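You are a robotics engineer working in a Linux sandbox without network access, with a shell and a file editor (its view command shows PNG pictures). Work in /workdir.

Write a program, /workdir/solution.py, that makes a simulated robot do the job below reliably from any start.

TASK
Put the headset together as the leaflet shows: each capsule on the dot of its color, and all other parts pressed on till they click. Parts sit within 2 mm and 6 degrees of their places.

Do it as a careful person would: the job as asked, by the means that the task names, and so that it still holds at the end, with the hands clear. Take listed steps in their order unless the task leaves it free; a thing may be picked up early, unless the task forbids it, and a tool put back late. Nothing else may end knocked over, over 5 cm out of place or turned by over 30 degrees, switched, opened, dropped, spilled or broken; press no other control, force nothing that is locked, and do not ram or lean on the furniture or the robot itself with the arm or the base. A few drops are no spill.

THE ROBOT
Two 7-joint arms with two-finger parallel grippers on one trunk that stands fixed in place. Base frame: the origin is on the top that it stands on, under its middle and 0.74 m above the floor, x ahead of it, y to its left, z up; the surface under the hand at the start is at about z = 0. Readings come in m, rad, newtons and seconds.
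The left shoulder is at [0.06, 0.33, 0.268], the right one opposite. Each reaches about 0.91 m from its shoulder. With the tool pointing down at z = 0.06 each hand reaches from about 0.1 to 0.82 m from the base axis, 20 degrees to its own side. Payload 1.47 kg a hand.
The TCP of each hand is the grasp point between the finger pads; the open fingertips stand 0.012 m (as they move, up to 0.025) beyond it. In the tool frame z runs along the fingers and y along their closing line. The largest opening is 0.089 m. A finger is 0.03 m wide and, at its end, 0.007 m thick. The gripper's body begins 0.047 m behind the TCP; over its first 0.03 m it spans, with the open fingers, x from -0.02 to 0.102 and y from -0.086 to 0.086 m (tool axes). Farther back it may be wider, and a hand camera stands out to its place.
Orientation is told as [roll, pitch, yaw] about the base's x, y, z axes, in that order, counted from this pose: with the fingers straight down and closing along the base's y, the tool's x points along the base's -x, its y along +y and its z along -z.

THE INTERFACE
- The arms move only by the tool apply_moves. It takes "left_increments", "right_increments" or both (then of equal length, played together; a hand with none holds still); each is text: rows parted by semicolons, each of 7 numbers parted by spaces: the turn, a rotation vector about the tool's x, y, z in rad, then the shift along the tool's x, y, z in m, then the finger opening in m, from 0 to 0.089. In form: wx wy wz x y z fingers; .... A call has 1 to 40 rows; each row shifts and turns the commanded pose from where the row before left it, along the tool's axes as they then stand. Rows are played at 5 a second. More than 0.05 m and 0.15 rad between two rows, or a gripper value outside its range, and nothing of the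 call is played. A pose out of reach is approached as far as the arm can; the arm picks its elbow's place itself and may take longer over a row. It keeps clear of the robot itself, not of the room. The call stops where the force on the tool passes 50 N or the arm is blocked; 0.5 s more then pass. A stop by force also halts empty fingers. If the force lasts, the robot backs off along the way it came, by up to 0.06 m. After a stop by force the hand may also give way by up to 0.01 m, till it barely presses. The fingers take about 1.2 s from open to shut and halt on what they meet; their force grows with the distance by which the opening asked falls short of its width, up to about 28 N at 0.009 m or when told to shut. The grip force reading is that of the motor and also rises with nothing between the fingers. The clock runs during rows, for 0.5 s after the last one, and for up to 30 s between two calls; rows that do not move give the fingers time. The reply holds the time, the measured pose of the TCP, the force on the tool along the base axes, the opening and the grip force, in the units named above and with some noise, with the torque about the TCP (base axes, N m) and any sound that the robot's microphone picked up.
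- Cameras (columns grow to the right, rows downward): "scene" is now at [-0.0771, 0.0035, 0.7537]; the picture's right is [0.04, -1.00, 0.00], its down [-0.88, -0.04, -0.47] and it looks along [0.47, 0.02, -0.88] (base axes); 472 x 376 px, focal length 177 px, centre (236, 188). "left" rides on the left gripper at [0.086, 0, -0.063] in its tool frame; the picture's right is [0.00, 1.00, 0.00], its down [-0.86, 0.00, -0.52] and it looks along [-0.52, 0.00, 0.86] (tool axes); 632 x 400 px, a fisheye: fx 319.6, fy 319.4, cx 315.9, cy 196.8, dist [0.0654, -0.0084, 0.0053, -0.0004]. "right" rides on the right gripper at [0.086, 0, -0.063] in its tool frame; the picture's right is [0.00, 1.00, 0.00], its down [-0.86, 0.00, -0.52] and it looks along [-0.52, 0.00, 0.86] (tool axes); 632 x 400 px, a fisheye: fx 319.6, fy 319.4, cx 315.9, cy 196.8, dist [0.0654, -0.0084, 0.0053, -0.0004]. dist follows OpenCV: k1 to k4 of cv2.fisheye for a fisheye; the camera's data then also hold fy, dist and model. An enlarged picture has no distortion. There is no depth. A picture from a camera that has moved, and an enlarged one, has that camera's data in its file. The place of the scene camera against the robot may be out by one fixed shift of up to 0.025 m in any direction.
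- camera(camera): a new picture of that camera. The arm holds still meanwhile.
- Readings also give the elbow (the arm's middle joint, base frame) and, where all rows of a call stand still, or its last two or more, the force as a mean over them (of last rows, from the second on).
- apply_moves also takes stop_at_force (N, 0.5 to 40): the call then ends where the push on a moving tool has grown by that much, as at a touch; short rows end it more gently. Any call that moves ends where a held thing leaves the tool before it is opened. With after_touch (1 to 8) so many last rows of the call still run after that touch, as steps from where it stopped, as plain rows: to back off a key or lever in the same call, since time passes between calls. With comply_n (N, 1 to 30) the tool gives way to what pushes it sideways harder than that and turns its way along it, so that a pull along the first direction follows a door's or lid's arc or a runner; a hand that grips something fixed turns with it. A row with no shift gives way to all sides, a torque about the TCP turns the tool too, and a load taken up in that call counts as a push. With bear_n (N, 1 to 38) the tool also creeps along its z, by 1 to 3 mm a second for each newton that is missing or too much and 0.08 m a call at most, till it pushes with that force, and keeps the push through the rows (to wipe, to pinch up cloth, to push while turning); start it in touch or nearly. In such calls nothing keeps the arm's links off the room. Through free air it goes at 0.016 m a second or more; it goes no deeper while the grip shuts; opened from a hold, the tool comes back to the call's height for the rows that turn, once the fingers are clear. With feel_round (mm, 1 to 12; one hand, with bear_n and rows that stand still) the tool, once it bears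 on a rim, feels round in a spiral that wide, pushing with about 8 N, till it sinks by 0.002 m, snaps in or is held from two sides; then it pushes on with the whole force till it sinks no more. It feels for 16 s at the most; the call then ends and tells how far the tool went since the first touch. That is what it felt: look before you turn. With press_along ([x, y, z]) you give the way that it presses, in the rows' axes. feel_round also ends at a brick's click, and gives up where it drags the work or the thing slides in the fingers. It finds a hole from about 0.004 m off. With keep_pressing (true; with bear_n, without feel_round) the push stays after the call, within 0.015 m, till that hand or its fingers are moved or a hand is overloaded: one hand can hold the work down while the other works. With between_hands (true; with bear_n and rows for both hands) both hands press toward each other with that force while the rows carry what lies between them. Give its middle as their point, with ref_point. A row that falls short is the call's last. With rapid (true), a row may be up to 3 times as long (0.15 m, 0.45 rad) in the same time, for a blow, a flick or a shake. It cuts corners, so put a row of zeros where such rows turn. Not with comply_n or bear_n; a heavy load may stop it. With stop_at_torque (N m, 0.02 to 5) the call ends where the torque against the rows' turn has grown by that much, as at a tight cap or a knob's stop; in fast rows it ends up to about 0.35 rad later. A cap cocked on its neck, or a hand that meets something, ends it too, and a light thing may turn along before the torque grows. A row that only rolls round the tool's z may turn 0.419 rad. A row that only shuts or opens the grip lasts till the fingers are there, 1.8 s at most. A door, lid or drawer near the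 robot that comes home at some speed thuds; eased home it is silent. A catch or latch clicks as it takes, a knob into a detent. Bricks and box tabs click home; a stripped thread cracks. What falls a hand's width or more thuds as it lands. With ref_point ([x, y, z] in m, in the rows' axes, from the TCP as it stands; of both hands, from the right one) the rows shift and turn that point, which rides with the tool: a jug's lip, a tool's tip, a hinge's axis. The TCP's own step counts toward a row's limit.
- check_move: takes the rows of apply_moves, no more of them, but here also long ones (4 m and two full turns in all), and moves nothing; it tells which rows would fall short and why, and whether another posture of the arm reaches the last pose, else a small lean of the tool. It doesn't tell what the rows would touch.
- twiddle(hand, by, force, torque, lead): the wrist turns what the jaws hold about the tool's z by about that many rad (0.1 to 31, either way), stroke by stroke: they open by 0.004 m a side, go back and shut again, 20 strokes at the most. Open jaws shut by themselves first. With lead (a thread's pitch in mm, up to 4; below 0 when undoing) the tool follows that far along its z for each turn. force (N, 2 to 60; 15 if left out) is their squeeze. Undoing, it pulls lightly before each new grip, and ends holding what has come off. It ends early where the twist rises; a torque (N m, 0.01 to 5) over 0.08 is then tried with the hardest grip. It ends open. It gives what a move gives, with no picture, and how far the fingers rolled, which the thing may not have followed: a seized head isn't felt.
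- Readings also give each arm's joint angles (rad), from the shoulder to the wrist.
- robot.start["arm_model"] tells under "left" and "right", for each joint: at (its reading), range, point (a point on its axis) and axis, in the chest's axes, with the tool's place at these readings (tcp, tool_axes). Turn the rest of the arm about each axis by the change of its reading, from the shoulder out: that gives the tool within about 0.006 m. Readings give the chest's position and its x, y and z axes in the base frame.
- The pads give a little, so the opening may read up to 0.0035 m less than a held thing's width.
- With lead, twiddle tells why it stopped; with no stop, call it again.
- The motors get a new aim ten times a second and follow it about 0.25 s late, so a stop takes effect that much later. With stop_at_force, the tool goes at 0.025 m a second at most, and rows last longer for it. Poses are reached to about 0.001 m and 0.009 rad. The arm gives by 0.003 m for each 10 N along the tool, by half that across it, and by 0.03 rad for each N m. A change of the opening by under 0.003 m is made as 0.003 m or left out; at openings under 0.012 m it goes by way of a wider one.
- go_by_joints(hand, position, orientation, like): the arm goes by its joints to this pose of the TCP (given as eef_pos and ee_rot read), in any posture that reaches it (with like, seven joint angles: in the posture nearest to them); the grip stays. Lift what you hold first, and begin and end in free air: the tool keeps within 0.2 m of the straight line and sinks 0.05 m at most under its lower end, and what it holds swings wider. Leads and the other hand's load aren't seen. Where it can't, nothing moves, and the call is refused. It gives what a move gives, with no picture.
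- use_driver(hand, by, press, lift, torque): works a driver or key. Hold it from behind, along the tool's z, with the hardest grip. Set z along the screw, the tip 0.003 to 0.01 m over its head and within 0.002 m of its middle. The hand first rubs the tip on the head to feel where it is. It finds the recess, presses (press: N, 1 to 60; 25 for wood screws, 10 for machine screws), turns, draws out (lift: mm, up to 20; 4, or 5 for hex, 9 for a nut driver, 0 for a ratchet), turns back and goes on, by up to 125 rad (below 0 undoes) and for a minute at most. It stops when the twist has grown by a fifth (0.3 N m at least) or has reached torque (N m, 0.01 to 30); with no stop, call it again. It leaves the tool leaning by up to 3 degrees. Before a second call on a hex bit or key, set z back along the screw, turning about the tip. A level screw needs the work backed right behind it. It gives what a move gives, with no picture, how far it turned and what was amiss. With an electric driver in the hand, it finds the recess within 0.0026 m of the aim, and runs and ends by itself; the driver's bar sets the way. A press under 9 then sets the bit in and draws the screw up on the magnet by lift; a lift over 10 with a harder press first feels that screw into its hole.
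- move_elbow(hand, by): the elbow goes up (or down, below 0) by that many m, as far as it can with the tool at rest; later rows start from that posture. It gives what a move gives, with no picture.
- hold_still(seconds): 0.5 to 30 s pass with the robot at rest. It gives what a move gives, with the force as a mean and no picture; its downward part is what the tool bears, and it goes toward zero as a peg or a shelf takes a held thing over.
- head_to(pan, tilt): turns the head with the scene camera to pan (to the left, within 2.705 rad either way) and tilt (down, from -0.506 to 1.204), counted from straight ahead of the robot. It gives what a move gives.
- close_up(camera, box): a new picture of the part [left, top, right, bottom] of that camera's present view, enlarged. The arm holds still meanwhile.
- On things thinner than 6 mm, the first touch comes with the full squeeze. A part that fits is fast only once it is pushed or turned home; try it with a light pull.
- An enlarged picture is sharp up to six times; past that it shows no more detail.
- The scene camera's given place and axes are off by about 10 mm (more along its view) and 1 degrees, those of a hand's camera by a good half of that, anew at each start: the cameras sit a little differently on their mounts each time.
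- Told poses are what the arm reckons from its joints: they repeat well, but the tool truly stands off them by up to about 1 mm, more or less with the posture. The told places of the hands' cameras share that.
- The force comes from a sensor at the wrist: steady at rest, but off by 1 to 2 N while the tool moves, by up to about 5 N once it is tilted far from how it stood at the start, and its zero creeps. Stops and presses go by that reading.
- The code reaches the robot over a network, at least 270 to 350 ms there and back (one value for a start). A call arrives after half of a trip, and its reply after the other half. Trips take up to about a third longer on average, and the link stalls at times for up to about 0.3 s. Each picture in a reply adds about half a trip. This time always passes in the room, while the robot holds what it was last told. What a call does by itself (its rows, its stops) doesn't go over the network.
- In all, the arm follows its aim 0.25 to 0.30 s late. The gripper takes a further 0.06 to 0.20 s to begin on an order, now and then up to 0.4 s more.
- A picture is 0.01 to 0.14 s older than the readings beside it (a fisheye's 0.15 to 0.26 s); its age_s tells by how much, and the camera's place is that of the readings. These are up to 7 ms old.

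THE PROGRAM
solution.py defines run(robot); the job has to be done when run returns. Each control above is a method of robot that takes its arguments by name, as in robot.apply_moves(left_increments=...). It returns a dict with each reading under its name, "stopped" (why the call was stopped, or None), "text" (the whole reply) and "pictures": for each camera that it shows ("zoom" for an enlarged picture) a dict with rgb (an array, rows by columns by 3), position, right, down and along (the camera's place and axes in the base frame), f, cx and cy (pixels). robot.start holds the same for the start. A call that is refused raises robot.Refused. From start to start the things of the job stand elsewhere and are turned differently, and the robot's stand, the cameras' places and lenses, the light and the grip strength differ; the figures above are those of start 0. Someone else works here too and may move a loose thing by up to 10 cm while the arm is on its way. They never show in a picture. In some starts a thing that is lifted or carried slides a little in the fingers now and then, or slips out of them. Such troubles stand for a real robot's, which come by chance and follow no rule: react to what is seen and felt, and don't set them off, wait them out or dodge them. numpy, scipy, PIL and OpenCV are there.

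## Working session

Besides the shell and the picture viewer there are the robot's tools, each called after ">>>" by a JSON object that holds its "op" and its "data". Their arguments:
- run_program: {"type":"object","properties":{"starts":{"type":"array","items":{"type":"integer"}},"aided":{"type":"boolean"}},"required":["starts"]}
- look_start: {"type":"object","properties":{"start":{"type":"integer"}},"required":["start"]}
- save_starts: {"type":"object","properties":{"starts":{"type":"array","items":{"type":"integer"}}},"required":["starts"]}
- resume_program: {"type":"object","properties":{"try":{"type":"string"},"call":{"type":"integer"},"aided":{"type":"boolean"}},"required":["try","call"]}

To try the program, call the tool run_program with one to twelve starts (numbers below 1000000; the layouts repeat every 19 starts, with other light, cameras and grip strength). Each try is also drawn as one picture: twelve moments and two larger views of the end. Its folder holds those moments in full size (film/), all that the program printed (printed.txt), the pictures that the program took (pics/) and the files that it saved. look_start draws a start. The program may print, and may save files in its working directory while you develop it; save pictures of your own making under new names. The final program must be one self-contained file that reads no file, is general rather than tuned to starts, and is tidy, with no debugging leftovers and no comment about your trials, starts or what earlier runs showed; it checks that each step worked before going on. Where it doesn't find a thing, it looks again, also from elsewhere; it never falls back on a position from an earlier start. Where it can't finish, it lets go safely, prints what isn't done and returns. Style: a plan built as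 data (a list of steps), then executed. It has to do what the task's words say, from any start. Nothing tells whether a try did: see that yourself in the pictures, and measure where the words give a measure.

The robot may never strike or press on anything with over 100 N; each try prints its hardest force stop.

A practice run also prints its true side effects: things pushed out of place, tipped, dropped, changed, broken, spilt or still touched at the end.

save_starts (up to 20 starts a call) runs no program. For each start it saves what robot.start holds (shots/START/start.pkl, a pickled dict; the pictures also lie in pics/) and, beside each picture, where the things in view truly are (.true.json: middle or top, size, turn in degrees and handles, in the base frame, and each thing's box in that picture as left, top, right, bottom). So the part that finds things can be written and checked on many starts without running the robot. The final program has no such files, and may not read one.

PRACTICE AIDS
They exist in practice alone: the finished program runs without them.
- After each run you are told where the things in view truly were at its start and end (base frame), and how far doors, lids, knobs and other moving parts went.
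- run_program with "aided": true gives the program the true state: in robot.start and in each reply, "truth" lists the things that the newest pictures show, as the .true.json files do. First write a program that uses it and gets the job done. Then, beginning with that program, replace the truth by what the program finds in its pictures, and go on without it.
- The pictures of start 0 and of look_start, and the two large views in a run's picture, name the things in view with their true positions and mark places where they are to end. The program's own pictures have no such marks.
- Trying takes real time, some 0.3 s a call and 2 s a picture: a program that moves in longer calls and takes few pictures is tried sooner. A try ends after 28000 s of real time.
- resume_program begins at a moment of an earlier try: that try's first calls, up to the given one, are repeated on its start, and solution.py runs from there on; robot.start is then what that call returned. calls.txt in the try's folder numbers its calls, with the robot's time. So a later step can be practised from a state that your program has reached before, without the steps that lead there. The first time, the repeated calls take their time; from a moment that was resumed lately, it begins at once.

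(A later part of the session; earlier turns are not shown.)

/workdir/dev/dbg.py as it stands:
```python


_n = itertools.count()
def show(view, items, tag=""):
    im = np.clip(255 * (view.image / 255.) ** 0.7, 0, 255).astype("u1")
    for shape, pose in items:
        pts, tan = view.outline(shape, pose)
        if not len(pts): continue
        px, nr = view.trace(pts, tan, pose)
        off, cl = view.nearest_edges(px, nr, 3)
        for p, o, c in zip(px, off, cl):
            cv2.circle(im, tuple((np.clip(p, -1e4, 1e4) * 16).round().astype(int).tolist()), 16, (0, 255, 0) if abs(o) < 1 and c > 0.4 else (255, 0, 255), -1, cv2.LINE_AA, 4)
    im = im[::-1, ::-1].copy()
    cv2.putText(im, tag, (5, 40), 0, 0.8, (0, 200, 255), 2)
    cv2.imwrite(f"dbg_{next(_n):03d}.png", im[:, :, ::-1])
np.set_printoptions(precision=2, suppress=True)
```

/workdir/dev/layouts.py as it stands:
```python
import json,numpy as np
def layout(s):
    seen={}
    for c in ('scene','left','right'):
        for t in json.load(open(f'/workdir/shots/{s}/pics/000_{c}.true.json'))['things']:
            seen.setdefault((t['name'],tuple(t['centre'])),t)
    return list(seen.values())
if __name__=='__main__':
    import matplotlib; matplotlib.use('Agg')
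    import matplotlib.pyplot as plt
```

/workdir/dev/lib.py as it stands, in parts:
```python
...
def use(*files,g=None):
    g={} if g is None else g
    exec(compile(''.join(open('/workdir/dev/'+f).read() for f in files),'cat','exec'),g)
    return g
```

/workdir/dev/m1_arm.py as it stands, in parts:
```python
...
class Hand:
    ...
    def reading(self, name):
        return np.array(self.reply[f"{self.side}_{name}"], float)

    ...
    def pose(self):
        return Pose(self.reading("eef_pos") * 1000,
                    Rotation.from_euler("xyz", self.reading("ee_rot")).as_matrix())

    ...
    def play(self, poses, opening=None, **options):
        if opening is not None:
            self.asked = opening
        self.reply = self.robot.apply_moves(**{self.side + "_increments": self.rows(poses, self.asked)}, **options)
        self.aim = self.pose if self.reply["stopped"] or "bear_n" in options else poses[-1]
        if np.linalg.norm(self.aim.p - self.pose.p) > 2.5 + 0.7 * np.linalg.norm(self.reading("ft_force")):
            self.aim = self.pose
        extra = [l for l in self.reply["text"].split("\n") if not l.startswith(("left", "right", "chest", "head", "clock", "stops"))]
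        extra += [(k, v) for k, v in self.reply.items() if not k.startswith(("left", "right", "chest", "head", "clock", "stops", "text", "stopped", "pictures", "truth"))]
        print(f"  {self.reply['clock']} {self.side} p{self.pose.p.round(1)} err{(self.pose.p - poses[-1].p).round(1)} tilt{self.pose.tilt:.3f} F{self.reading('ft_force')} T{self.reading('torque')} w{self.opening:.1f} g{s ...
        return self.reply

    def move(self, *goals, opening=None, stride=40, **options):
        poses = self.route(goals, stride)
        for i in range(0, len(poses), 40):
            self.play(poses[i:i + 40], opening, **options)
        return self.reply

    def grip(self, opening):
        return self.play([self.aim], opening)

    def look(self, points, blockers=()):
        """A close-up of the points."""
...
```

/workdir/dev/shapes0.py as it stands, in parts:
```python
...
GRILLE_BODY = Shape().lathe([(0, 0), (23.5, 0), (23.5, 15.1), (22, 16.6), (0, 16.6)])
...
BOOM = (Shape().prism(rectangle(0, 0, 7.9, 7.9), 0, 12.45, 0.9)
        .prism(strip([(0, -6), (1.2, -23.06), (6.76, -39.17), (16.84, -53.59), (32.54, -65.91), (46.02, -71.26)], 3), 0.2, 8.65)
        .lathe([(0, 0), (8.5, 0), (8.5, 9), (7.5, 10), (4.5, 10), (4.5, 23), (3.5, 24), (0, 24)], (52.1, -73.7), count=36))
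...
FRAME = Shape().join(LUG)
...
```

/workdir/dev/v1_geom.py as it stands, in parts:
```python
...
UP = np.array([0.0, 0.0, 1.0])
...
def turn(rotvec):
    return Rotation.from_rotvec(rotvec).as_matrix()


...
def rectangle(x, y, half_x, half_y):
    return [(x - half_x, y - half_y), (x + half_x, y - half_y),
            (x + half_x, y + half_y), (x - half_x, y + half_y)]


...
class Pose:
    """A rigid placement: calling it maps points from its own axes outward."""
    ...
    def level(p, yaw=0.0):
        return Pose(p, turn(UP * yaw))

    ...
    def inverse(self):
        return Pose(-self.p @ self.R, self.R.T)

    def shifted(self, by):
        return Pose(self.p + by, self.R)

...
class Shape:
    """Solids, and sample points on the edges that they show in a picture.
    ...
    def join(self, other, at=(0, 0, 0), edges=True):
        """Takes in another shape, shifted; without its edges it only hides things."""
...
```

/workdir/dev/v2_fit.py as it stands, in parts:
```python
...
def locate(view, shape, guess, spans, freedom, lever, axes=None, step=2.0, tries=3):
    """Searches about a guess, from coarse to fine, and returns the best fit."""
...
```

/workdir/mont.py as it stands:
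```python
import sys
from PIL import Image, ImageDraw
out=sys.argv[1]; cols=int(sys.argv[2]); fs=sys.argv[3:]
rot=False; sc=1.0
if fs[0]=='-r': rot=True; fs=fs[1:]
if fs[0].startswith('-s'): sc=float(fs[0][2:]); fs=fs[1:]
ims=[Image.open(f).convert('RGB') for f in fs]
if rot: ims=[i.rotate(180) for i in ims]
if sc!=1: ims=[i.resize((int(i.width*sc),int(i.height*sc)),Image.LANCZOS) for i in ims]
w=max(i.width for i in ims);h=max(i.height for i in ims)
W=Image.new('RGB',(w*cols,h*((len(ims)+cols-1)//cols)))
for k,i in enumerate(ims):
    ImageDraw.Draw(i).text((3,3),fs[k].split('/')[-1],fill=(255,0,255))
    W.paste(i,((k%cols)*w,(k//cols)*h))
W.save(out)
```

```bash
cd /workdir; f=$(ls -d runs/* | tail -1); grep -v '^left\|^right' $f/printed.txt | cut -c1-250; grep '^left\|^right' $f/printed.txt | awk '{k=$1" "$2$3" d"$4; if(k!=p){printf "\n%-26s",k;p=k}; printf " %3s %s",$5,$6}'
```

```text
  7.6 right p[ 430.4 -600.3  330.5] err[ 0.4 -0.3  0.5] tilt0.005 F[ 0.  -0.5 -0.1] T[ 0.08 -0.01  0.01] w88.9 g0.0 q[ 0.35 -0.12 -0.92  1.82 -0.1   1.39  0.08] 
  13.9 left p[330.3 200.5 150.4] err[0.3 0.5 0.4] tilt0.000 F[0.  0.2 0. ] T[-0.02 -0.01  0.  ] w88.9 g0.0 q[ 0.19 -0.51  0.26  2.73  0.16  0.9  -0.13] 
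  519.2 left p[430.8 599.3 330.3] err[ 0.8 -0.7  0.3] tilt0.003 F[-0.3 -0.2  0.3] T[ 0.03 -0.04  0.  ] w88.9 g0.0 q[-0.29 -0.08 -0.32  1.83 -0.03  1.39  0.02] 
  523.5 right p[ 329.4 -199.8  149.9] err[-0.6  0.2 -0.1] tilt0.002 F[-0.2  0.   0. ] T[ 0.01 -0.02  0.02] w88.9 g0.0 q[ 0.72 -0.51 -0.27  2.74 -0.17  0.9   0.13] 

left (38,229) d103           0 ........... -15 .....o..... -30 .....##....  15 ...........  30 ...........
left (28,213) d121           0 ....o...... -15 ....###.... -30 ....####...  15 ...........  30 ##........o
left (-9,250) d106           0 ........... -15 .....o..... -30 .....##....  15 ...........  30 ...........
left (111,231) d111          0 ........... -15 ....o#o.... -30 ....##o....  15 ...........  30 #..........
left (145,229) d132          0 ....ooo.... -15 ...o###.... -30 ...#####...  15 .........o.  30 ##.......##
left (160,242) d133          0 ....ooo.... -15 ...o###.... -30 ...####....  15 #........o.  30 #........##
left (172,319) d113          0 ........... -15 ....o#o.... -30 ....o#.....  15 ...........  30 ...........
left (189,399) d146          0 .o..oooo... -15 ...#####... -30 ...#####...  15 ##.......##  30 ##.......##
left (196,303) d139          0 ....ooo.... -15 ...#####... -30 ...#####...  15 ##.......o.  30 ##.......##
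left (118,220) d124          0 ....ooo.... -15 ...o###.... -30 ...####....  15 .........o.  30 #........##
left (30,186) d147           0 .o..oooo... -15 ...#####... -30 ...#####...  15 ##.......o#  30 ##.......o#
left (73,141) d189           0 #######oooo -15 oo##.####oo -30 .o##.####o.  15 ###oooo.###  30 ###o...o###
left (13,121) d214           0 #####.##### -15 o###o.###oo -30 .##....o#oo  15 ####oooo###  30 #o##o..o#..
left (61,62) d268            0 .........## -15 .........## -30 .........#o  15 ...........  30 ...#o......
left (210,334) d150          0 .o.ooooo.o. -15 ...#####... -30 ...#####...  15 ##.......##  30 ##.......##
left (230,330) d170          0 ooooooooooo -15 .o#######o. -30 ..#######..  15 ###oo.oo###  30 ###.....###
left (260,330) d200          0 ########### -15 o########.o -30 .o#######o.  15 ####oooo###  30 ###o...o###
left (171,188) d180          0 #######oooo -15 oo#######o. -30 .o#######o.  15 ###ooooo###  30 ###o...o###
left (160,-242) d581         0 ........### -15 ........### -30 ........###  15 ..#..#.....  30 ..####.....
left (111,-231) d563         0 ........... -15 .........## -30 .........##  15 ...........  30 ...#.......
left (110,-73) d406          0 ########### -15 ..######### -30 ..##.######  15 ###########  30 #######.##.
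left (130,-159) d494         0 ########### -15 ##o..###### -30 ##....#####  15 ########o..  30 ########...
left (234,-341) d693         0 #..######## -15 #.......### -30 o.......###  15 ..#####....  30 ..###.o....
left (196,-246) d592         0 .#..##.#### -15 .#..#.##### -30 ......o####  15 ######.#..#  30 o#####.....
left (61,-62) d392           0 ......##... -15 ......##... -30 ......##...  15 ...........  30 ##.........
right (38,229) d103          0 ........... -15 .....o..... -30 ....##.....  15 ...........  30 ...........
right (-9,250) d106          0 ........... -15 .....o..... -30 ....##.....  15 ...........  30 ...........
right (160,242) d133         0 ....ooo.... -15 ....####... -30 ....####...  15 .o........#  30 ##.......o#
right (172,319) d113         0 ........... -15 ....o##.... -30 .....##....  15 ...........  30 ...........
```

```bash
cd /workdir
cat > /tmp/p.py <<'E'
import sys; sys.path.insert(0,'/workdir/dev')
from layouts import *
import cv2
ims=[]
def R(a): return np.array([[np.cos(a),-np.sin(a)],[np.sin(a),np.cos(a)]])
for s in range(19):
    im=np.full((470,700,3),255,'u1')
    P=lambda p:(int(350-p[1]/2),int(400-p[0]/2))
    for b,r in(((0,0),45),((60,330),63),((60,-330),63)): cv2.circle(im,P(b),r//2,(0,0,0),2)
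    for b in ((60,330),(60,-330)): cv2.circle(im,P(b),90,(200,200,200),1)
    for t in layout(s):
        c=np.array(t['centre'][:2])*1000;a=np.radians(t['yaw']);n=t['name']
        pl=lambda pts,col:cv2.polylines(im,[np.array([P(p) for p in pts])],False,col,2)
        if 'frame' in n:
            o=c-R(a)@[-8.7,63.8];T=lambda p:o+R(a)@p
            seats=[T(p) for p in([-50,0],[50,0],[-84,-27],[-32,-100.7])]
            for p,col in zip(seats,((255,0,0),(0,0,255))): cv2.circle(im,P(p),13,col,2)
            pl([T([-53,37])]+[T([73*np.cos(u),88+73*np.sin(u)]) for u in np.linspace(3.6,-0.46,20)]+[T([53,37])],(0,0,0))
            pl([T(np.array([-84,-27])+p) for p in [(0,0),(1.2,-23),(6.8,-39),(17,-54),(32,-66),(52,-74)]],(180,255,180))
            print(s,o.round(),t['yaw'],[(p.round().tolist(),round(np.hypot(*(p-[60,330]))),round(np.hypot(*(p-[60,-330])))) for p in seats])
        elif 'boom' in n:
            o=c-R(a)@[26.3,-37.1];pl([o+R(a)@p for p in [(0,0),(1.2,-23),(6.8,-39),(17,-54),(32,-66),(52,-74)]],(0,150,0));cv2.circle(im,P(o),5,(0,150,0),-1)
        elif 'leaf' in n: pl([c+R(a)@p for p in[(-210,-96),(210,-96),(210,96),(-210,96),(-210,-96)]],(0,200,200))
        else: cv2.circle(im,P(c),int(t['size'][0]*250),{'blue':(255,0,0),'red ':(0,0,255),'ear ':(0,0,0),'spea':(130,130,130),'foam':(0,140,255)}[n[:4]],-1)
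    cv2.putText(im,str(s),(10,30),0,1,(0,0,0),2);cv2.rectangle(im,(0,0),(699,469),(0,0,0))
    ims.append(im)
ims.append(im*0)
cv2.imwrite('/tmp/m.png',cv2.resize(np.vstack([np.hstack(ims[i:i+4]) for i in range(0,20,4)]),None,fx=0.7,fy=0.7,interpolation=cv2.INTER_AREA))
E
python3 /tmp/p.py
```

```text
0 [331.   9.] -89.0 [([330.0, 59.0], 383, 474), ([332.0, -41.0], 460, 397), ([303.0, 93.0], 340, 488), ([230.0, 39.0], 337, 407)]
1 [247. 264.] -36.0 [([206.0, 294.0], 151, 641), ([287.0, 235.0], 246, 609), ([163.0, 292.0], 110, 630), ([161.0, 202.0], 164, 541)]
2 [279. 130.] -94.0 [([282.0, 180.0], 268, 556), ([275.0, 80.0], 330, 463), ([258.0, 215.0], 228, 580), ([181.0, 169.0], 201, 513)]
3 [389.  35.] 177.0 [([439.0, 33.0], 481, 524), ([339.0, 38.0], 404, 461), ([474.0, 58.0], 495, 567), ([426.0, 134.0], 415, 591)]
4 [249. -40.] -111.0 [([267.0, 6.0], 384, 395), ([231.0, -87.0], 451, 297), ([254.0, 48.0], 343, 425), ([167.0, 26.0], 322, 371)]
5 [351. -33.] -164.0 [([399.0, -19.0], 487, 460), ([303.0, -47.0], 448, 373), ([424.0, 16.0], 481, 502), ([354.0, 73.0], 391, 499)]
6 [356. 168.] -97.0 [([362.0, 218.0], 322, 625), ([350.0, 119.0], 359, 534), ([339.0, 255.0], 289, 648), ([260.0, 212.0], 232, 578)]
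7 [348.  59.] -166.0 [([397.0, 71.0], 425, 523), ([300.0, 47.0], 371, 446), ([423.0, 105.0], 427, 567), ([355.0, 164.0], 338, 575)]
8 [206.  20.] -75.0 [([193.0, 68.0], 293, 420), ([219.0, -28.0], 392, 341), ([158.0, 94.0], 255, 435), ([100.0, 25.0], 308, 357)]
9 [241.   5.] -89.0 [([240.0, 55.0], 329, 425), ([242.0, -45.0], 417, 338), ([213.0, 89.0], 286, 446), ([140.0, 35.0], 305, 374)]
10 [212.   8.] -166.0 [([261.0, 20.0], 369, 403), ([164.0, -4.0], 350, 342), ([287.0, 54.0], 357, 446), ([219.0, 113.0], 269, 471)]
11 [415.  69.] 10.0 [([365.0, 60.0], 408, 495), ([464.0, 77.0], 476, 574), ([337.0, 28.0], 410, 452), ([401.0, -36.0], 500, 450)]
12 [430. 457.] -20.0 [([383.0, 474.0], 354, 867), ([477.0, 440.0], 432, 876), ([342.0, 460.0], 311, 839), ([366.0, 373.0], 309, 767)]
13 [317. -43.] -97.0 [([323.0, 7.0], 417, 427), ([311.0, -92.0], 491, 345), ([300.0, 44.0], 374, 444), ([221.0, 1.0], 366, 368)]
14 [400. 136.] 179.0 [([450.0, 135.0], 436, 607), ([350.0, 137.0], 349, 550), ([485.0, 161.0], 457, 650), ([434.0, 236.0], 386, 679)]
15 [324.  42.] -98.0 [([331.0, 92.0], 360, 501), ([317.0, -7.0], 424, 412), ([309.0, 129.0], 320, 522), ([228.0, 88.0], 295, 451)]
16 [345.  -6.] 179.0 [([395.0, -7.0], 475, 466), ([295.0, -5.0], 410, 401), ([430.0, 19.0], 483, 509), ([379.0, 94.0], 397, 531)]
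17 [351.  68.] 165.0 [([399.0, 55.0], 437, 513), ([303.0, 81.0], 348, 477), ([439.0, 72.0], 459, 553), ([408.0, 157.0], 389, 598)]
18 [ 225. -277.] -180.0 [([275.0, -277.0], 644, 222), ([175.0, -277.0], 618, 127), ([309.0, -250.0], 631, 262), ([257.0, -176.0], 544, 250)]
```

View /tmp/m.png

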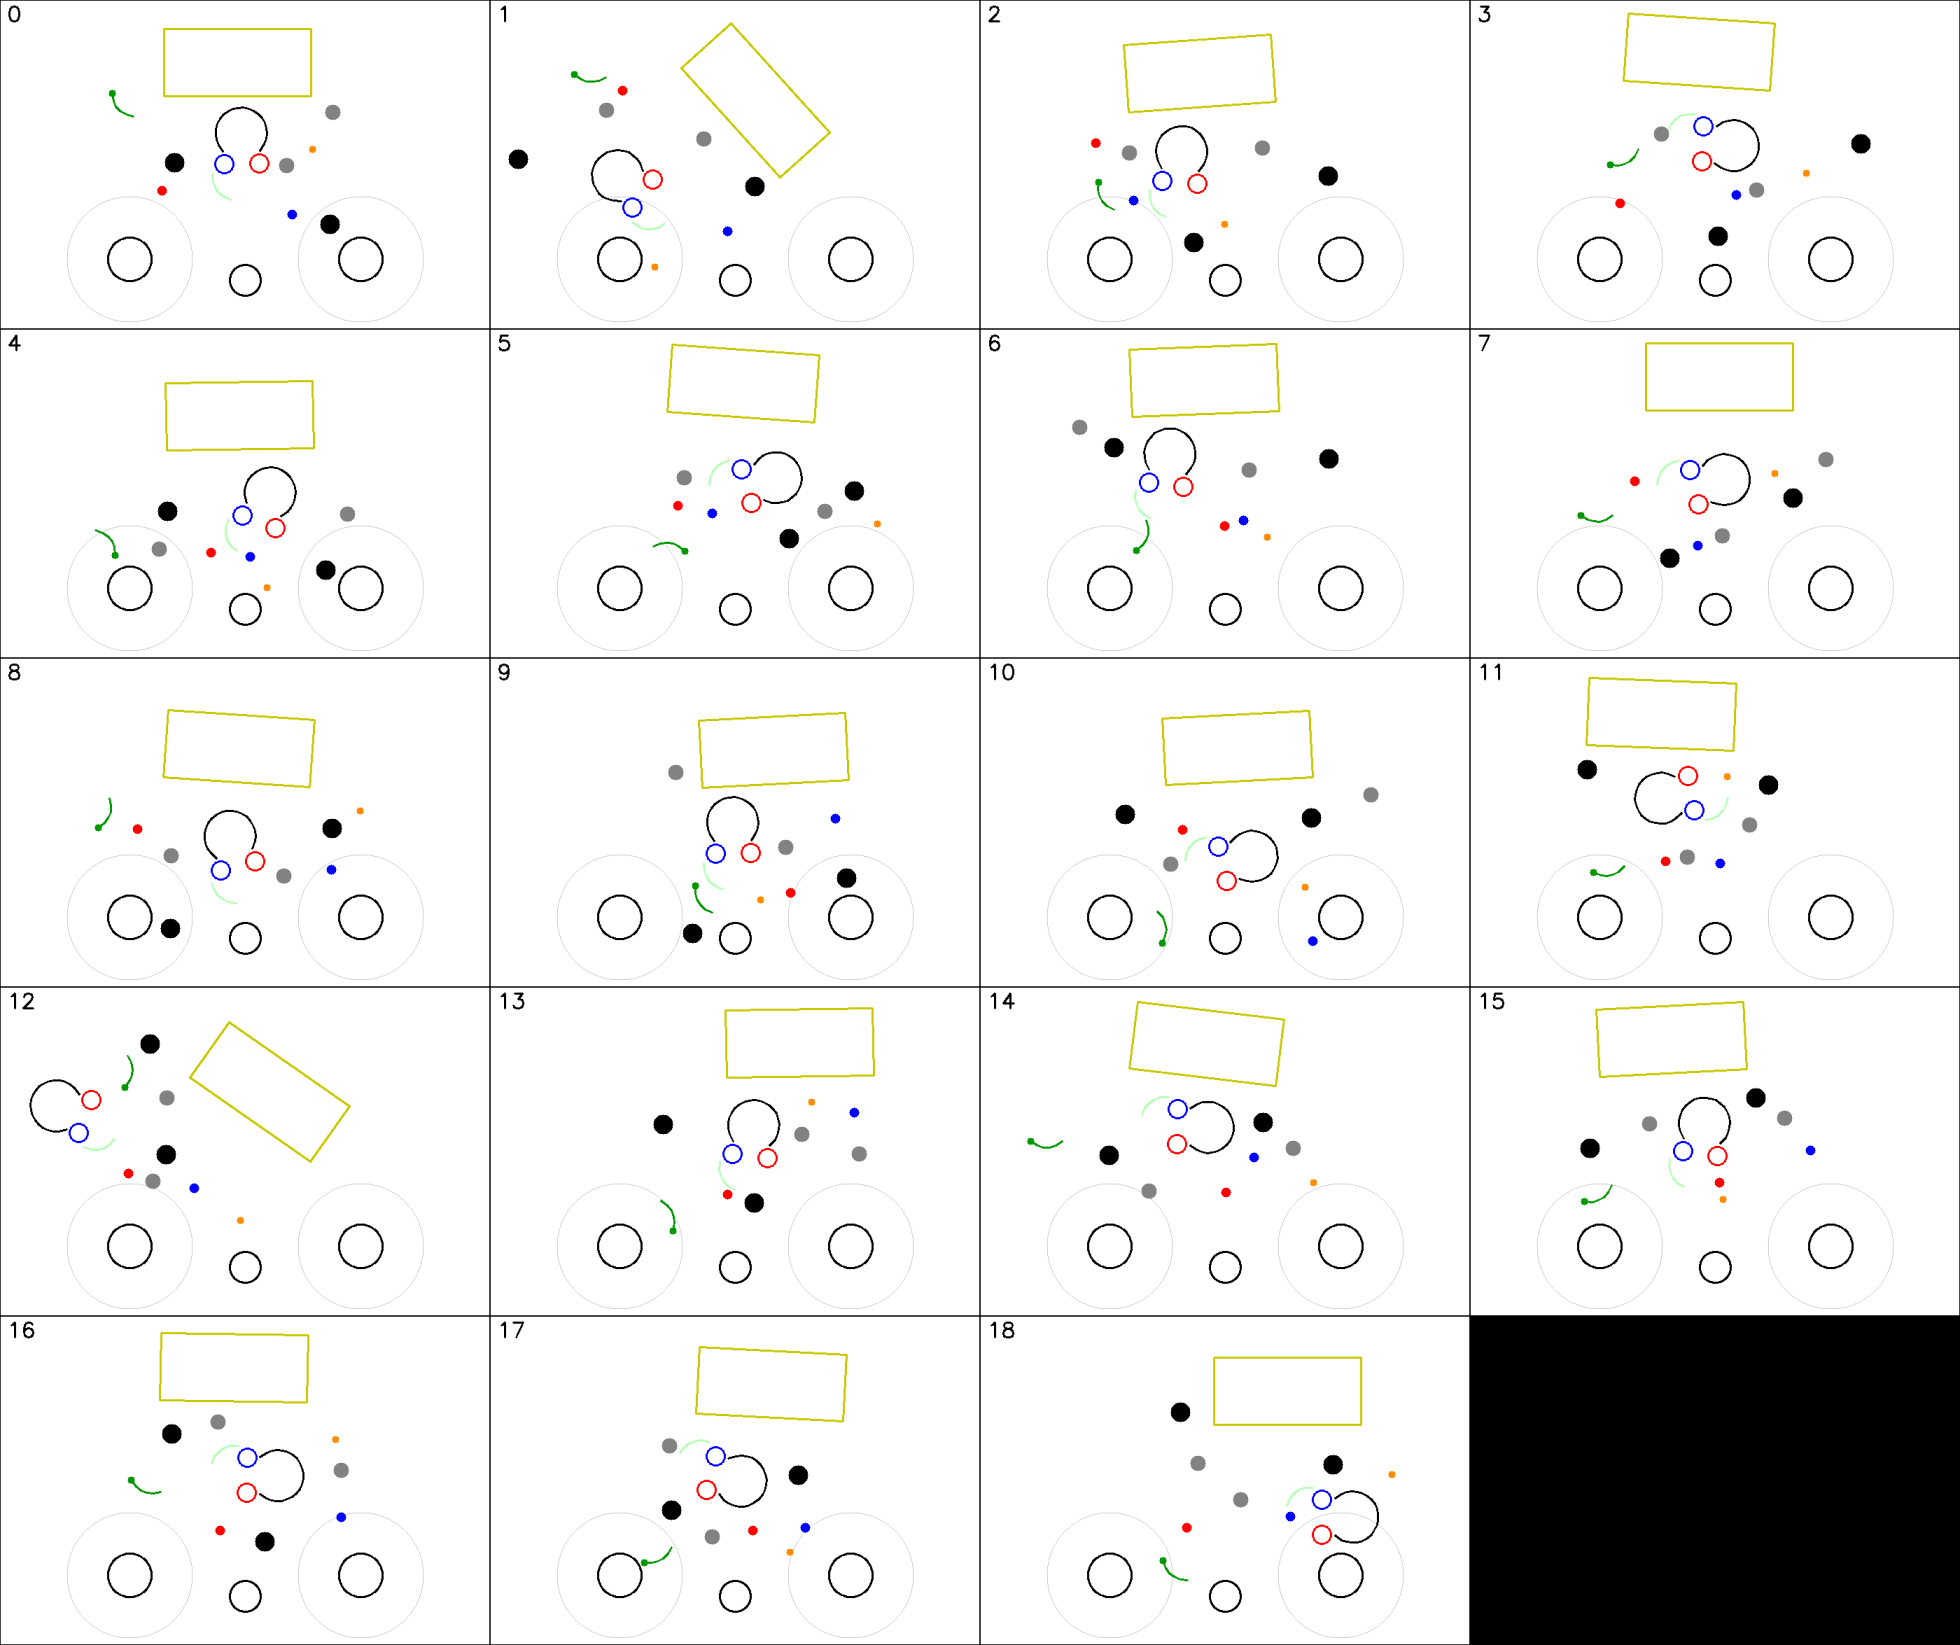

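```bash
cd /workdir
sed -n '196,215p' runs/010_start0/calls.txt; cd dev; cat > x5.py <<'E'


def ball(p, r): return np.array(p) + r * np.vstack([np.eye(3), -np.eye(3)])
def run(robot):
    h = Hand(robot, "left")
    h.asked = 0
    h.mount = Pose([2.84, -1.16, 13.52], turn(np.array([0.55, -0.82, -0.13]) * 0.01))
    F = Pose.level([330.3, 6, 0], -1.525)
    held = Pose.level([17.7, 0, -27.5], -np.pi / 2)
    def measure(held):
        g = h.pose * held
        v = h.look(ball(g([10, -22, 8]), 42))
        f = locate(v, BOOM, g, [3, 0, 3, 0, 0.05, 0.02], [5, 1, 5, 0.02, 0.05, 0.03], 50, h.pose.R, step=1)
        now = h.pose.inverse() * f.pose
        print("held", held.p, "->", now.p, Rotation.from_matrix(now.R).as_euler("zyx", degrees=True), f.quality, f.count); show(v, [(BOOM, f.pose)], "held")
        return now
    def settle(goal, bias):
        for _ in range(4):
            h.move(goal.shifted(bias), stride=4)
            e = (h.pose.p - goal.p) * [1, 1, 0]
            if np.linalg.norm(e) < 0.16: break
            bias = bias - e
        return bias
    S = Shape().join(FRAME).join(GRILLE_BODY, (-50, 0, 9), False)
    def hand_for(block): return Pose.level(block.p - turn(UP * (block.yaw - held.yaw)) @ held.p, block.yaw - held.yaw)
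    g = hand_for(F * Pose([-84, -27, 3]))
    h.move(g * Pose([45, -32, 45]))
    v = h.look(ball(F([-74, -18, 3]), 32), [(BOOM, h.pose * held)])
    f = locate(v, S, F, [5, 5, 0, 0, 0, 0.03], [5, 5, 0.5, 0, 0, 0.05], 60)
    print("frame", f.pose.p, f.pose.yaw, f.quality, f.count); show(v, [(S, f.pose)], "seat")
    F = f.pose
    h.move(g.shifted(UP * 40), g.shifted(UP * 20))
    held = measure(held)
    bias = np.zeros(3)
    for off in [(0, 0), (0.7, 0), (-0.7, 0), (0, 0.7), (0, -0.7), (1.4, 0), (-1.4, 0), (0, 1.4), (0, -1.4), (0, 0)]:
        goal = hand_for(F * Pose([-84 + off[0], -27 + off[1], 3]))
        bias = settle(goal.shifted(UP * 9), bias)
        h.move(goal.shifted(bias - UP * 2), stride=0.8, stop_at_force=3)
        print("OFF", off, (F.inverse() * h.pose * held).p - [-84, -27, 0])
        h.move(Pose.level([*h.aim.p[:2], goal.p[2] + 10], h.aim.yaw), stride=4)
    h.move(g.shifted(UP * 40), g * Pose([45, -32, 45]))
    v = h.look(ball(F([-74, -18, 3]), 32), [(BOOM, h.pose * held)])
    f = locate(v, S, F, [5, 5, 0, 0, 0, 0.03], [5, 5, 0.5, 0, 0, 0.05], 60)
    print("frame", f.pose.p, f.pose.yaw, f.quality, f.count); show(v, [(S, f.pose)], "seat")
    h.look(ball(F([-84, -27, 6]), 10))
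    F = f.pose
    h.move(g.shifted(UP * 40), g.shifted(UP * 20))
    held = measure(held)
    goal = hand_for(F * Pose([-84, -27, 3]))
    bias = settle(goal.shifted(UP * 9), bias)
    h.move(goal.shifted(bias - UP * 2), stride=0.8, stop_at_force=3)
    for _ in range(16):
        h.play([h.aim.shifted(-UP)] * 3)
        if "heard" in h.reply or h.reading("ft_force")[2] > 32: break
    held = measure(held)
    h.move(Pose.level([*h.aim.p[:2], h.pose.p[2]], h.aim.yaw))
    h.grip(21)
    h.move(goal.shifted(UP * 60))
    h.move(goal.shifted(UP * 60))
    g = F * Pose([-84, -27, 3])
    v = h.look(ball(g([26, -37, 8]), 62))
    f = locate(v, BOOM, g, [3, 3, 3, 0, 0, 0.03], [5, 5, 5, 0.05, 0.05, 0.05], 50, step=1)
    print("boom", f.pose.p, Rotation.from_matrix(f.pose.R).as_euler("zyx", degrees=True), f.quality); show(v, [(BOOM, f.pose)], "boom")
E
sed -i "s/ q{self.reading('joint angles')}//" m1_arm.py; cat v1_geom.py v2_fit.py shapes0.py m1_arm.py dbg.py x5.py > ../solution.py
```

```text
196 302.0 s apply_moves
197 305.7 s apply_moves
198 306.7 s apply_moves
199 308.0 s apply_moves
200 308.3 s close_up
201 313.4 s apply_moves
202 313.8 s close_up
203 315.7 s apply_moves
204 317.4 s apply_moves
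205 318.7 s apply_moves
206 319.1 s close_up
207 324.3 s apply_moves
208 324.7 s close_up
209 326.0 s close_up
210 327.9 s apply_moves
211 329.4 s apply_moves
212 329.7 s close_up
213 331.4 s apply_moves
214 333.0 s apply_moves
215 334.5 s apply_moves
```

>>> {"op": "resume_program", "data": {"try": "010_start0", "call": 209}}

```text
start 0: the program ran to its end; ended at 445 s after 89 calls; force stops 0; side effects: none; picture: runs/013_start0/film.png
truly, at the start (base frame, m): headset frame middle [0.395, 0.019, 0.009], turned -89.0 degrees; blue speaker capsule middle [0.187, -0.134, 0.009], turned 113.0 degrees; red speaker capsule middle [0.255, 0.237, 0.009], turned 66.0 degrees; speaker grille middle [0.327, -0.118, 0.008], turned 78.0 degrees; ear cushion middle [0.335, 0.202, 0.008], turned -130.0 degrees; speaker grille middle [0.48, -0.251, 0.008], turned -62.0 degrees; ear cushion middle [0.16, -0.242, 0.008], turned -151.0 degrees; microphone boom middle [0.5, 0.349, 0.012], turned -83.0 degrees; foam windscreen middle [0.373, -0.193, 0.012], turned 4.0 degrees; headset leaflet middle [0.622, 0.022, 0.133], turned -90.0 degrees
truly, at the end (base frame, m): headset frame middle [0.395, 0.015, 0.009], turned -87.0 degrees; speaker grille middle [0.334, -0.046, 0.018], turned 78.0 degrees; ear cushion middle [0.334, -0.046, 0.027], turned -144.0 degrees; speaker grille middle [0.33, 0.054, 0.018], turned -61.0 degrees; ear cushion middle [0.16, -0.242, 0.008], turned -151.0 degrees; microphone boom middle [0.261, 0.06, 0.017], turned -89.0 degrees; foam windscreen middle [0.373, -0.193, 0.012], turned 4.0 degrees; headset leaflet middle [0.622, 0.022, 0.133], turned -90.0 degrees
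3 -0. ] tilt0.008 F[ 0.  -0.3  0.3] T[ 0.04 -0.01  0.  ] w16.0 g27.4 
  417.3 left p[282.2  85.2  40.4] err[-0.3  0.3 -0.1] tilt0.008 F[-0.1 -0.3  0.1] T[ 0.04 -0.03  0.  ] w16.0 g28.2 
  419.6 left p[282.3  84.8  37.4] err[-0.4  0.5  7.9] tilt0.008 F[ 0.3 -0.1  0.8] T[ 0.01 -0.03  0.01] w16.0 g26.9 {'stop_at_force': 3} stopped in row 7 (left hand): the force on the tool changed by as much as was asked; the commanded pose now lies on the row's line, as far along as the tool got
  421.1 left p[282.5  84.2  37.3] err[ 0.2 -0.6  0.9] tilt0.007 F[-1.4  1.1  5.9] T[ 0.04 -0.08  0.03] w16.0 g27.5 
  422.5 left p[282.8  83.7  37.2] err[ 0.5 -1.1  1.8] tilt0.005 F[-1.8  2.1 10.4] T[ 0.06 -0.17  0.05] w16.0 g27.5 
  424.1 left p[284.1  81.5  37. ] err[ 1.8 -3.3  2.6] tilt0.008 F[-2.6  2.8 15.9] T[ 0.07 -0.25  0.05] w16.0 g27.4 
  425.6 left p[284.2  81.3  37. ] err[ 1.9 -3.5  3.6] tilt0.007 F[-2.1  1.9 14.8] T[ 0.08 -0.25  0.04] w16.0 g27.7 
  427.1 left p[284.6  81.   36.2] err[ 2.3 -3.8  3.8] tilt0.006 F[-4.5  4.7 23. ] T[ 0.13 -0.13  0.04] w16.0 g27.3 
  428.6 left p[284.7  80.5  35.6] err[ 2.4 -4.3  4.2] tilt0.008 F[-4.4  4.7 25.6] T[ 0.16 -0.23  0.03] w16.0 g27.8 
  430.1 left p[285.2  80.2  35.2] err[ 2.9 -4.6  4.8] tilt0.005 F[-4.7  2.9 24.9] T[ 0.1  -0.19  0.  ] w16.0 g27.9 
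  431.6 left p[285.9  80.   33.4] err[ 3.6 -4.8  4. ] tilt0.007 F[-0.2  0.7 17.5] T[ 0.05 -0.23 -0.02] w16.0 g27.4 
  433.1 left p[286.1  79.9  32.9] err[ 3.8 -4.9  4.5] tilt0.008 F[-2.9  2.8 23.5] T[ 0.13 -0.28  0.03] w16.0 g28.3 
  434.6 left p[286.5  79.4  32.2] err[ 4.2 -5.4  4.8] tilt0.007 F[-4.6  5.7 29.8] T[ 0.15 -0.27  0.  ] w16.0 g27.8 
  436.2 left p[287.   79.1  31.2] err[ 4.7 -5.7  4.8] tilt0.008 F[-3.2  3.6 29. ] T[ 0.1  -0.31 -0.01] w16.0 g27.7 
  437.7 left p[287.3  78.7  30.4] err[ 5.  -6.1  5. ] tilt0.010 F[-4.   4.7 33.2] T[ 0.12 -0.31  0.04] w16.0 g27.5 
held [ 20.06  -0.04 -28.72] -> [ 19.35  -0.41 -22.5 ] [-90.86  -7.2    0.22] 0.7557701351850353 192
  440.2 left p[282.5  85.   30.6] err[0.2 0.2 0.2] tilt0.007 F[ 0.4 -1.   1.8] T[ 0.06 -0.05 -0.01] w16.0 g28.2 
  441.5 left p[282.5  85.2  30.5] err[0.2 0.4 0.1] tilt0.007 F[-0.2 -0.4  0.4] T[ 0.06 -0.03  0.  ] w20.7 g0.0 
  442.9 left p[281.5  85.3  91.6] err[-0.9  0.7  0.1] tilt0.007 F[-0.2 -0.3  0.2] T[ 0.04 -0.02  0.  ] w20.7 g0.1 
  444.0 left p[281.5  85.3  91.5] err[-0.9  0.7 -0. ] tilt0.004 F[-0.1 -0.3  0.1] T[ 0.04 -0.02  0.  ] w20.7 g0.0 
boom [299.6   86.58   4.7 ] [-89.2   -1.88  -0.39] 0.4622647942932561
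```

```bash
cd /workdir; f=$(ls -d runs/* | tail -1); cut -c1-150 $f/printed.txt | sed 's/ left p/ p/; s/tilt0.0//; s/T\[.*\] w/w/' ; python3 mont.py /tmp/m.png 4 -s0.75 $f/dbg_0*.png $(ls $f/pics/*zoom.png | tail -4 | head -1)
```

```text
  327.9 p[328.7  57.4  74.8] err[ 0.5 -0.6 -0.7] 04 F[-0.3 -0.5  0. ] w16.0 g27.5 
frame [331.36   5.28  -0.1 ] -1.520868200039816 0.5966545313225323 201
  331.0 p[281.6  87.6  50. ] err[-0.2 -0.3 -0.5] 04 F[ 0.  -0.2 -0.1] w16.0 g28.2 
held [ 17.7   0.  -27.5] -> [ 20.19  -0.37 -28.36] [-90.47  -4.35   0.42] 0.7514823145075482 208
  333.9 p[281.   87.2  40.2] err[ 1.   0.2 -0.1] 02 F[-0.1  0.2  0.2] w16.0 g28.0 
  335.1 p[278.9  86.2  40. ] err[-0.2 -0.6 -0.3] 02 F[-0.1  0.   0.2] w16.0 g28.2 
  336.2 p[280.4  87.5  40.1] err[ 0.2 -0.2 -0.2] 03 F[0.  0.1 0.3] w16.0 g28.1 
  337.3 p[280.4  87.4  40.1] err[ 0.6  0.2 -0.2] 02 F[-0.2  0.   0.3] w16.0 g28.3 
  339.3 p[280.6  86.9  37.2] err[1.2 0.1 7.9] 03 F[ 0.  -0.1  0.8] w16.0 g27.5 {'stop_at_force': 3} stopped in row 6 
OFF (0, 0) [0.15 0.51 8.9 ]
  340.6 p[280.   86.8  41.7] err[-0.6 -0.1  0.4] 02 F[-0.2  0.2  0.1] w16.0 g28.0 
  341.7 p[279.1  86.7  40.3] err[-0.4  0.6  0. ] 02 F[-0.2  0.   0.2] w16.0 g27.8 
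  342.8 p[279.3  85.6  40.4] err[-1.1 -0.1  0.1] 02 F[-0.1  0.1  0.1] w16.0 g28.1 
  344.0 p[280.4  86.8  40.2] err[-0.8  0.4 -0.1] 03 F[-0.1  0.2  0.2] w16.0 g27.9 
  345.1 p[280.8  86.7  40.3] err[-0.   0.8  0. ] 02 F[-0.2  0.   0.2] w16.0 g27.9 
  347.1 p[280.   86.   37.3] err[-0.1  0.4  8. ] 02 F[-0.3  0.2  1.1] w16.0 g28.2 {'stop_at_force': 3} stopped in row
OFF (0.7, 0) [ 0.96 -0.13  8.99]
  348.2 p[279.8  86.1  41.4] err[-0.2  0.1  0.1] 02 F[-0.2  0.1  0. ] w16.0 g27.6 
  349.3 p[279.6  86.9  40.4] err[-0.4 -0.1  0.1] 03 F[-0.1 -0.1  0.3] w16.0 g27.7 
  350.4 p[279.7  88.1  40.5] err[-0.7  0.3  0.2] 02 F[-0.2 -0.2  0.2] w16.0 g28.4 
  351.5 p[280.9  87.1  40.3] err[ 0.2 -0.3  0. ] 03 F[ 0.  -0.2  0.4] w16.0 g28.2 
  352.6 p[279.7  88.1  40. ] err[-0.1  0.1 -0.3] 02 F[0.  0.  0.3] w16.0 g28.3 
  354.6 p[279.8  88.1  37.1] err[-0.3  0.5  7.8] 02 F[-0.3  0.3  0.6] w16.0 g28.0 {'stop_at_force': 3} stopped in row
OFF (-0.7, 0) [-0.96 -0.23  8.79]
  356.1 p[279.8  88.2  41.4] err[0.  0.1 0.1] 07 F[-0.3 -0.1  0.1] w16.0 g27.9 
  357.2 p[280.8  86.9  40.3] err[-0.  -0.1  0. ] 07 F[-0.2  0.   0.2] w16.0 g28.2 
  358.3 p[280.7  87.2  40.2] err[-0.   0.1 -0.1] 07 F[-0.2  0.   0.3] w16.0 g27.8 
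  360.4 p[280.8  87.5  37.3] err[0.1 0.4 8. ] 07 F[ 0.2 -0.1  0.7] w16.0 g27.7 {'stop_at_force': 3} stopped in row 6 
OFF (0, 0.7) [-0.5   1.    9.18]
  361.4 p[280.7  86.8  41.4] err[-0.1 -0.7  0.1] 02 F[-0.2  0.   0.2] w16.0 g28.1 
  362.6 p[278.7  86.7  40.3] err[-0.7 -0.3  0. ] 02 F[-0.7  0.2 -0.1] w16.0 g27.8 
  363.7 p[279.8  86.5  40.5] err[-0.2 -0.8  0.2] 02 F[-0.1 -0.1  0.1] w16.0 g27.8 
  364.9 p[279.5  87.9  40.2] err[-0.   0.1 -0.1] 02 F[-0.1  0.   0.3] w16.0 g27.9 
  366.0 p[279.6  86.5  40.3] err[ 0.3 -0.4  0. ] 02 F[-0.1  0.   0.1] w16.0 g28.3 
  368.1 p[278.7  86.7  37.3] err[-0.4 -0.7  8. ] 02 F[0.2 0.1 0.9] w16.0 g27.9 {'stop_at_force': 3} stopped in row 6 
OFF (0, -0.7) [ 0.2  -1.4   8.99]
  369.2 p[279.5  86.8  41.5] err[0.8 0.1 0.2] 02 F[-0.1 -0.2  0. ] w16.0 g27.7 
  370.3 p[280.6  85.9  40.5] err[ 0.8 -0.1  0.2] 03 F[-0.2 -0.2 -0.1] w16.0 g27.4 
  371.4 p[279.5  85.9  40.2] err[ 0.2  0.2 -0.1] 02 F[-0.1 -0.1 -0.1] w16.0 g27.1 
  372.6 p[280.6  84.6  40.5] err[ 0.7 -0.8  0.2] 02 F[-0.1  0.   0.2] w16.0 g28.2 
  373.7 p[279.4  86.   40.3] err[-0.  -0.5  0. ] 02 F[-0.2  0.   0. ] w16.0 g28.1 
  375.8 p[280.   86.   37.3] err[-0.1 -0.1  8. ] 02 F[0.2 0.2 0.6] w16.0 g28.0 {'stop_at_force': 3} stopped in row 6 
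OFF (1.4, 0) [ 1.14 -0.13  8.99]
  376.8 p[279.9  86.3  41.5] err[-0.1  0.3  0.2] 02 F[ 0.  -0.1  0.1] w16.0 g27.5 
  377.9 p[280.   89.5  40.1] err[ 0.   0.6 -0.2] 02 F[-0.1  0.   0.2] w16.0 g28.3 
  379.0 p[279.9  87.8  40.3] err[-0.  0.  0.] 02 F[-0.1 -0.1  0.1] w16.0 g27.9 
  380.1 p[279.9  88.   40.2] err[-0.1 -0.4 -0.1] 02 F[-0.1 -0.1  0.1] w16.0 g28.1 
  381.3 p[279.9  89.   40.1] err[-0.1  0.2 -0.2] 02 F[-0.1  0.   0.1] w16.0 g28.2 
  383.4 p[280.4  88.9  37.3] err[0.3 0.7 8. ] 02 F[0.2 0.  0.8] w16.0 g28.1 {'stop_at_force': 3} stopped in row 6 (le
OFF (-1.4, 0) [-1.91  0.41  8.99]
  384.5 p[280.2  88.9  41.4] err[-0.2  0.   0.1] 02 F[ 0.  -0.2  0.4] w16.0 g27.8 
  385.7 p[281.7  86.7  40.4] err[ 0.1 -0.2  0.1] 03 F[-0.2 -0.1  0.2] w16.0 g27.7 
  386.9 p[281.5  87.   40.3] err[ 0.2 -0.3  0. ] 02 F[0.1 0.2 0. ] w16.0 g28.1 
  388.9 p[280.6  87.   37.4] err[-0.7 -0.3  8.1] 02 F[ 0.3 -0.1  0.4] w16.0 g28.6 {'stop_at_force': 3} stopped in row
OFF (0, 1.4) [-0.01  0.52  9.09]
  390.0 p[280.4  87.5  41.6] err[-0.2  0.5  0.3] 02 F[ 0.  -0.2  0.2] w16.0 g27.7 
  391.2 p[278.2  87.2  40.3] err[-0.3  0.   0. ] 07 F[0.  0.1 0.2] w16.0 g27.7 
  392.3 p[278.5  87.2  40.5] err[-0.4  0.3  0.2] 07 F[0.  0.  0.2] w16.0 g27.8 
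  393.4 p[279.5  87.1  40.6] err[0.5 0.4 0.3] 07 F[-0.1 -0.1  0.2] w16.0 g27.8 
  394.5 p[278.1  87.2  40.3] err[-0.1  0.7  0. ] 07 F[-0.1 -0.2  0.1] w16.0 g27.8 
  396.7 p[278.6  86.   37. ] err[-0.1 -0.3  7.7] 09 F[-0.5  0.1  2.9] w16.0 g28.0 {'stop_at_force': 3} stopped in row
OFF (0, -1.4) [ 1.13 -1.22  8.92]
  398.0 p[278.6  86.6  40.9] err[ 0.   0.6 -0.4] 05 F[ 0.  -0.1  0.1] w16.0 g27.8 
  399.1 p[279.5  86.5  40.8] err[-0.6  0.2  0.5] 05 F[ 0.  -0.1  0.1] w16.0 g27.4 
  400.3 p[280.7  87.8  40.4] err[0.1 1.  0.1] 05 F[ 0.  -0.1  0.3] w16.0 g27.7 
  401.4 p[279.5  86.6  40.7] err[-0.4  0.5  0.4] 04 F[ 0.  -0.3  0.3] w16.0 g27.8 
  402.5 p[279.5  86.7  40.7] err[-1.   0.2  0.4] 04 F[ 0.1 -0.2  0.3] w16.0 g27.7 
  404.5 p[280.7  87.2  37.3] err[-0.3  0.4  8. ] 04 F[ 0.1 -0.2  0.6] w16.0 g27.2 {'stop_at_force': 3} stopped in row
OFF (0, 0) [-0.2   0.57  8.95]
  405.6 p[280.6  87.   41.7] err[-0.1 -0.2  0.4] 08 F[-0.2 -0.7  0.2] w16.0 g27.4 
  407.1 p[327.7  57.6  76. ] err[-0.5 -0.4  0.5] 08 F[ 0.1 -0.4 -0.1] w16.0 g27.7 
frame [333.24   3.02  -0.21] -1.5246001393890762 0.5971582252468756 200
  411.0 p[281.2  87.8  50.2] err[-0.6 -0.1 -0.3] 05 F[ 0.1 -0.1  0.3] w16.0 g27.9 
held [ 20.19  -0.37 -28.36] -> [ 20.06  -0.04 -28.72] [-90.58  -4.15   0.5 ] 0.7542257358919452 196
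  413.9 p[282.4  84.   40.8] err[-0.9 -0.4  0.3] 08 F[-0.3 -0.1  0.3] w16.0 g27.8 
  415.1 p[282.3  85.1  40.4] err[-1.   0.2 -0.1] 08 F[-0.1 -0.1  0.2] w16.0 g28.4 
  416.2 p[283.2  84.1  40.5] err[-0.1 -0.3 -0. ] 08 F[ 0.  -0.3  0.3] w16.0 g27.4 
  417.3 p[282.2  85.2  40.4] err[-0.3  0.3 -0.1] 08 F[-0.1 -0.3  0.1] w16.0 g28.2 
  419.6 p[282.3  84.8  37.4] err[-0.4  0.5  7.9] 08 F[ 0.3 -0.1  0.8] w16.0 g26.9 {'stop_at_force': 3} stopped in row
  421.1 p[282.5  84.2  37.3] err[ 0.2 -0.6  0.9] 07 F[-1.4  1.1  5.9] w16.0 g27.5 
  422.5 p[282.8  83.7  37.2] err[ 0.5 -1.1  1.8] 05 F[-1.8  2.1 10.4] w16.0 g27.5 
  424.1 p[284.1  81.5  37. ] err[ 1.8 -3.3  2.6] 08 F[-2.6  2.8 15.9] w16.0 g27.4 
  425.6 p[284.2  81.3  37. ] err[ 1.9 -3.5  3.6] 07 F[-2.1  1.9 14.8] w16.0 g27.7 
  427.1 p[284.6  81.   36.2] err[ 2.3 -3.8  3.8] 06 F[-4.5  4.7 23. ] w16.0 g27.3 
  428.6 p[284.7  80.5  35.6] err[ 2.4 -4.3  4.2] 08 F[-4.4  4.7 25.6] w16.0 g27.8 
  430.1 p[285.2  80.2  35.2] err[ 2.9 -4.6  4.8] 05 F[-4.7  2.9 24.9] w16.0 g27.9 
  431.6 p[285.9  80.   33.4] err[ 3.6 -4.8  4. ] 07 F[-0.2  0.7 17.5] w16.0 g27.4 
  433.1 p[286.1  79.9  32.9] err[ 3.8 -4.9  4.5] 08 F[-2.9  2.8 23.5] w16.0 g28.3 
  434.6 p[286.5  79.4  32.2] err[ 4.2 -5.4  4.8] 07 F[-4.6  5.7 29.8] w16.0 g27.8 
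  436.2 p[287.   79.1  31.2] err[ 4.7 -5.7  4.8] 08 F[-3.2  3.6 29. ] w16.0 g27.7 
  437.7 p[287.3  78.7  30.4] err[ 5.  -6.1  5. ] 10 F[-4.   4.7 33.2] w16.0 g27.5 
held [ 20.06  -0.04 -28.72] -> [ 19.35  -0.41 -22.5 ] [-90.86  -7.2    0.22] 0.7557701351850353 192
  440.2 p[282.5  85.   30.6] err[0.2 0.2 0.2] 07 F[ 0.4 -1.   1.8] w16.0 g28.2 
  441.5 p[282.5  85.2  30.5] err[0.2 0.4 0.1] 07 F[-0.2 -0.4  0.4] w20.7 g0.0 
  442.9 p[281.5  85.3  91.6] err[-0.9  0.7  0.1] 07 F[-0.2 -0.3  0.2] w20.7 g0.1 
  444.0 p[281.5  85.3  91.5] err[-0.9  0.7 -0. ] 04 F[-0.1 -0.3  0.1] w20.7 g0.0 
boom [299.6   86.58   4.7 ] [-89.2   -1.88  -0.39] 0.4622647942932561
```

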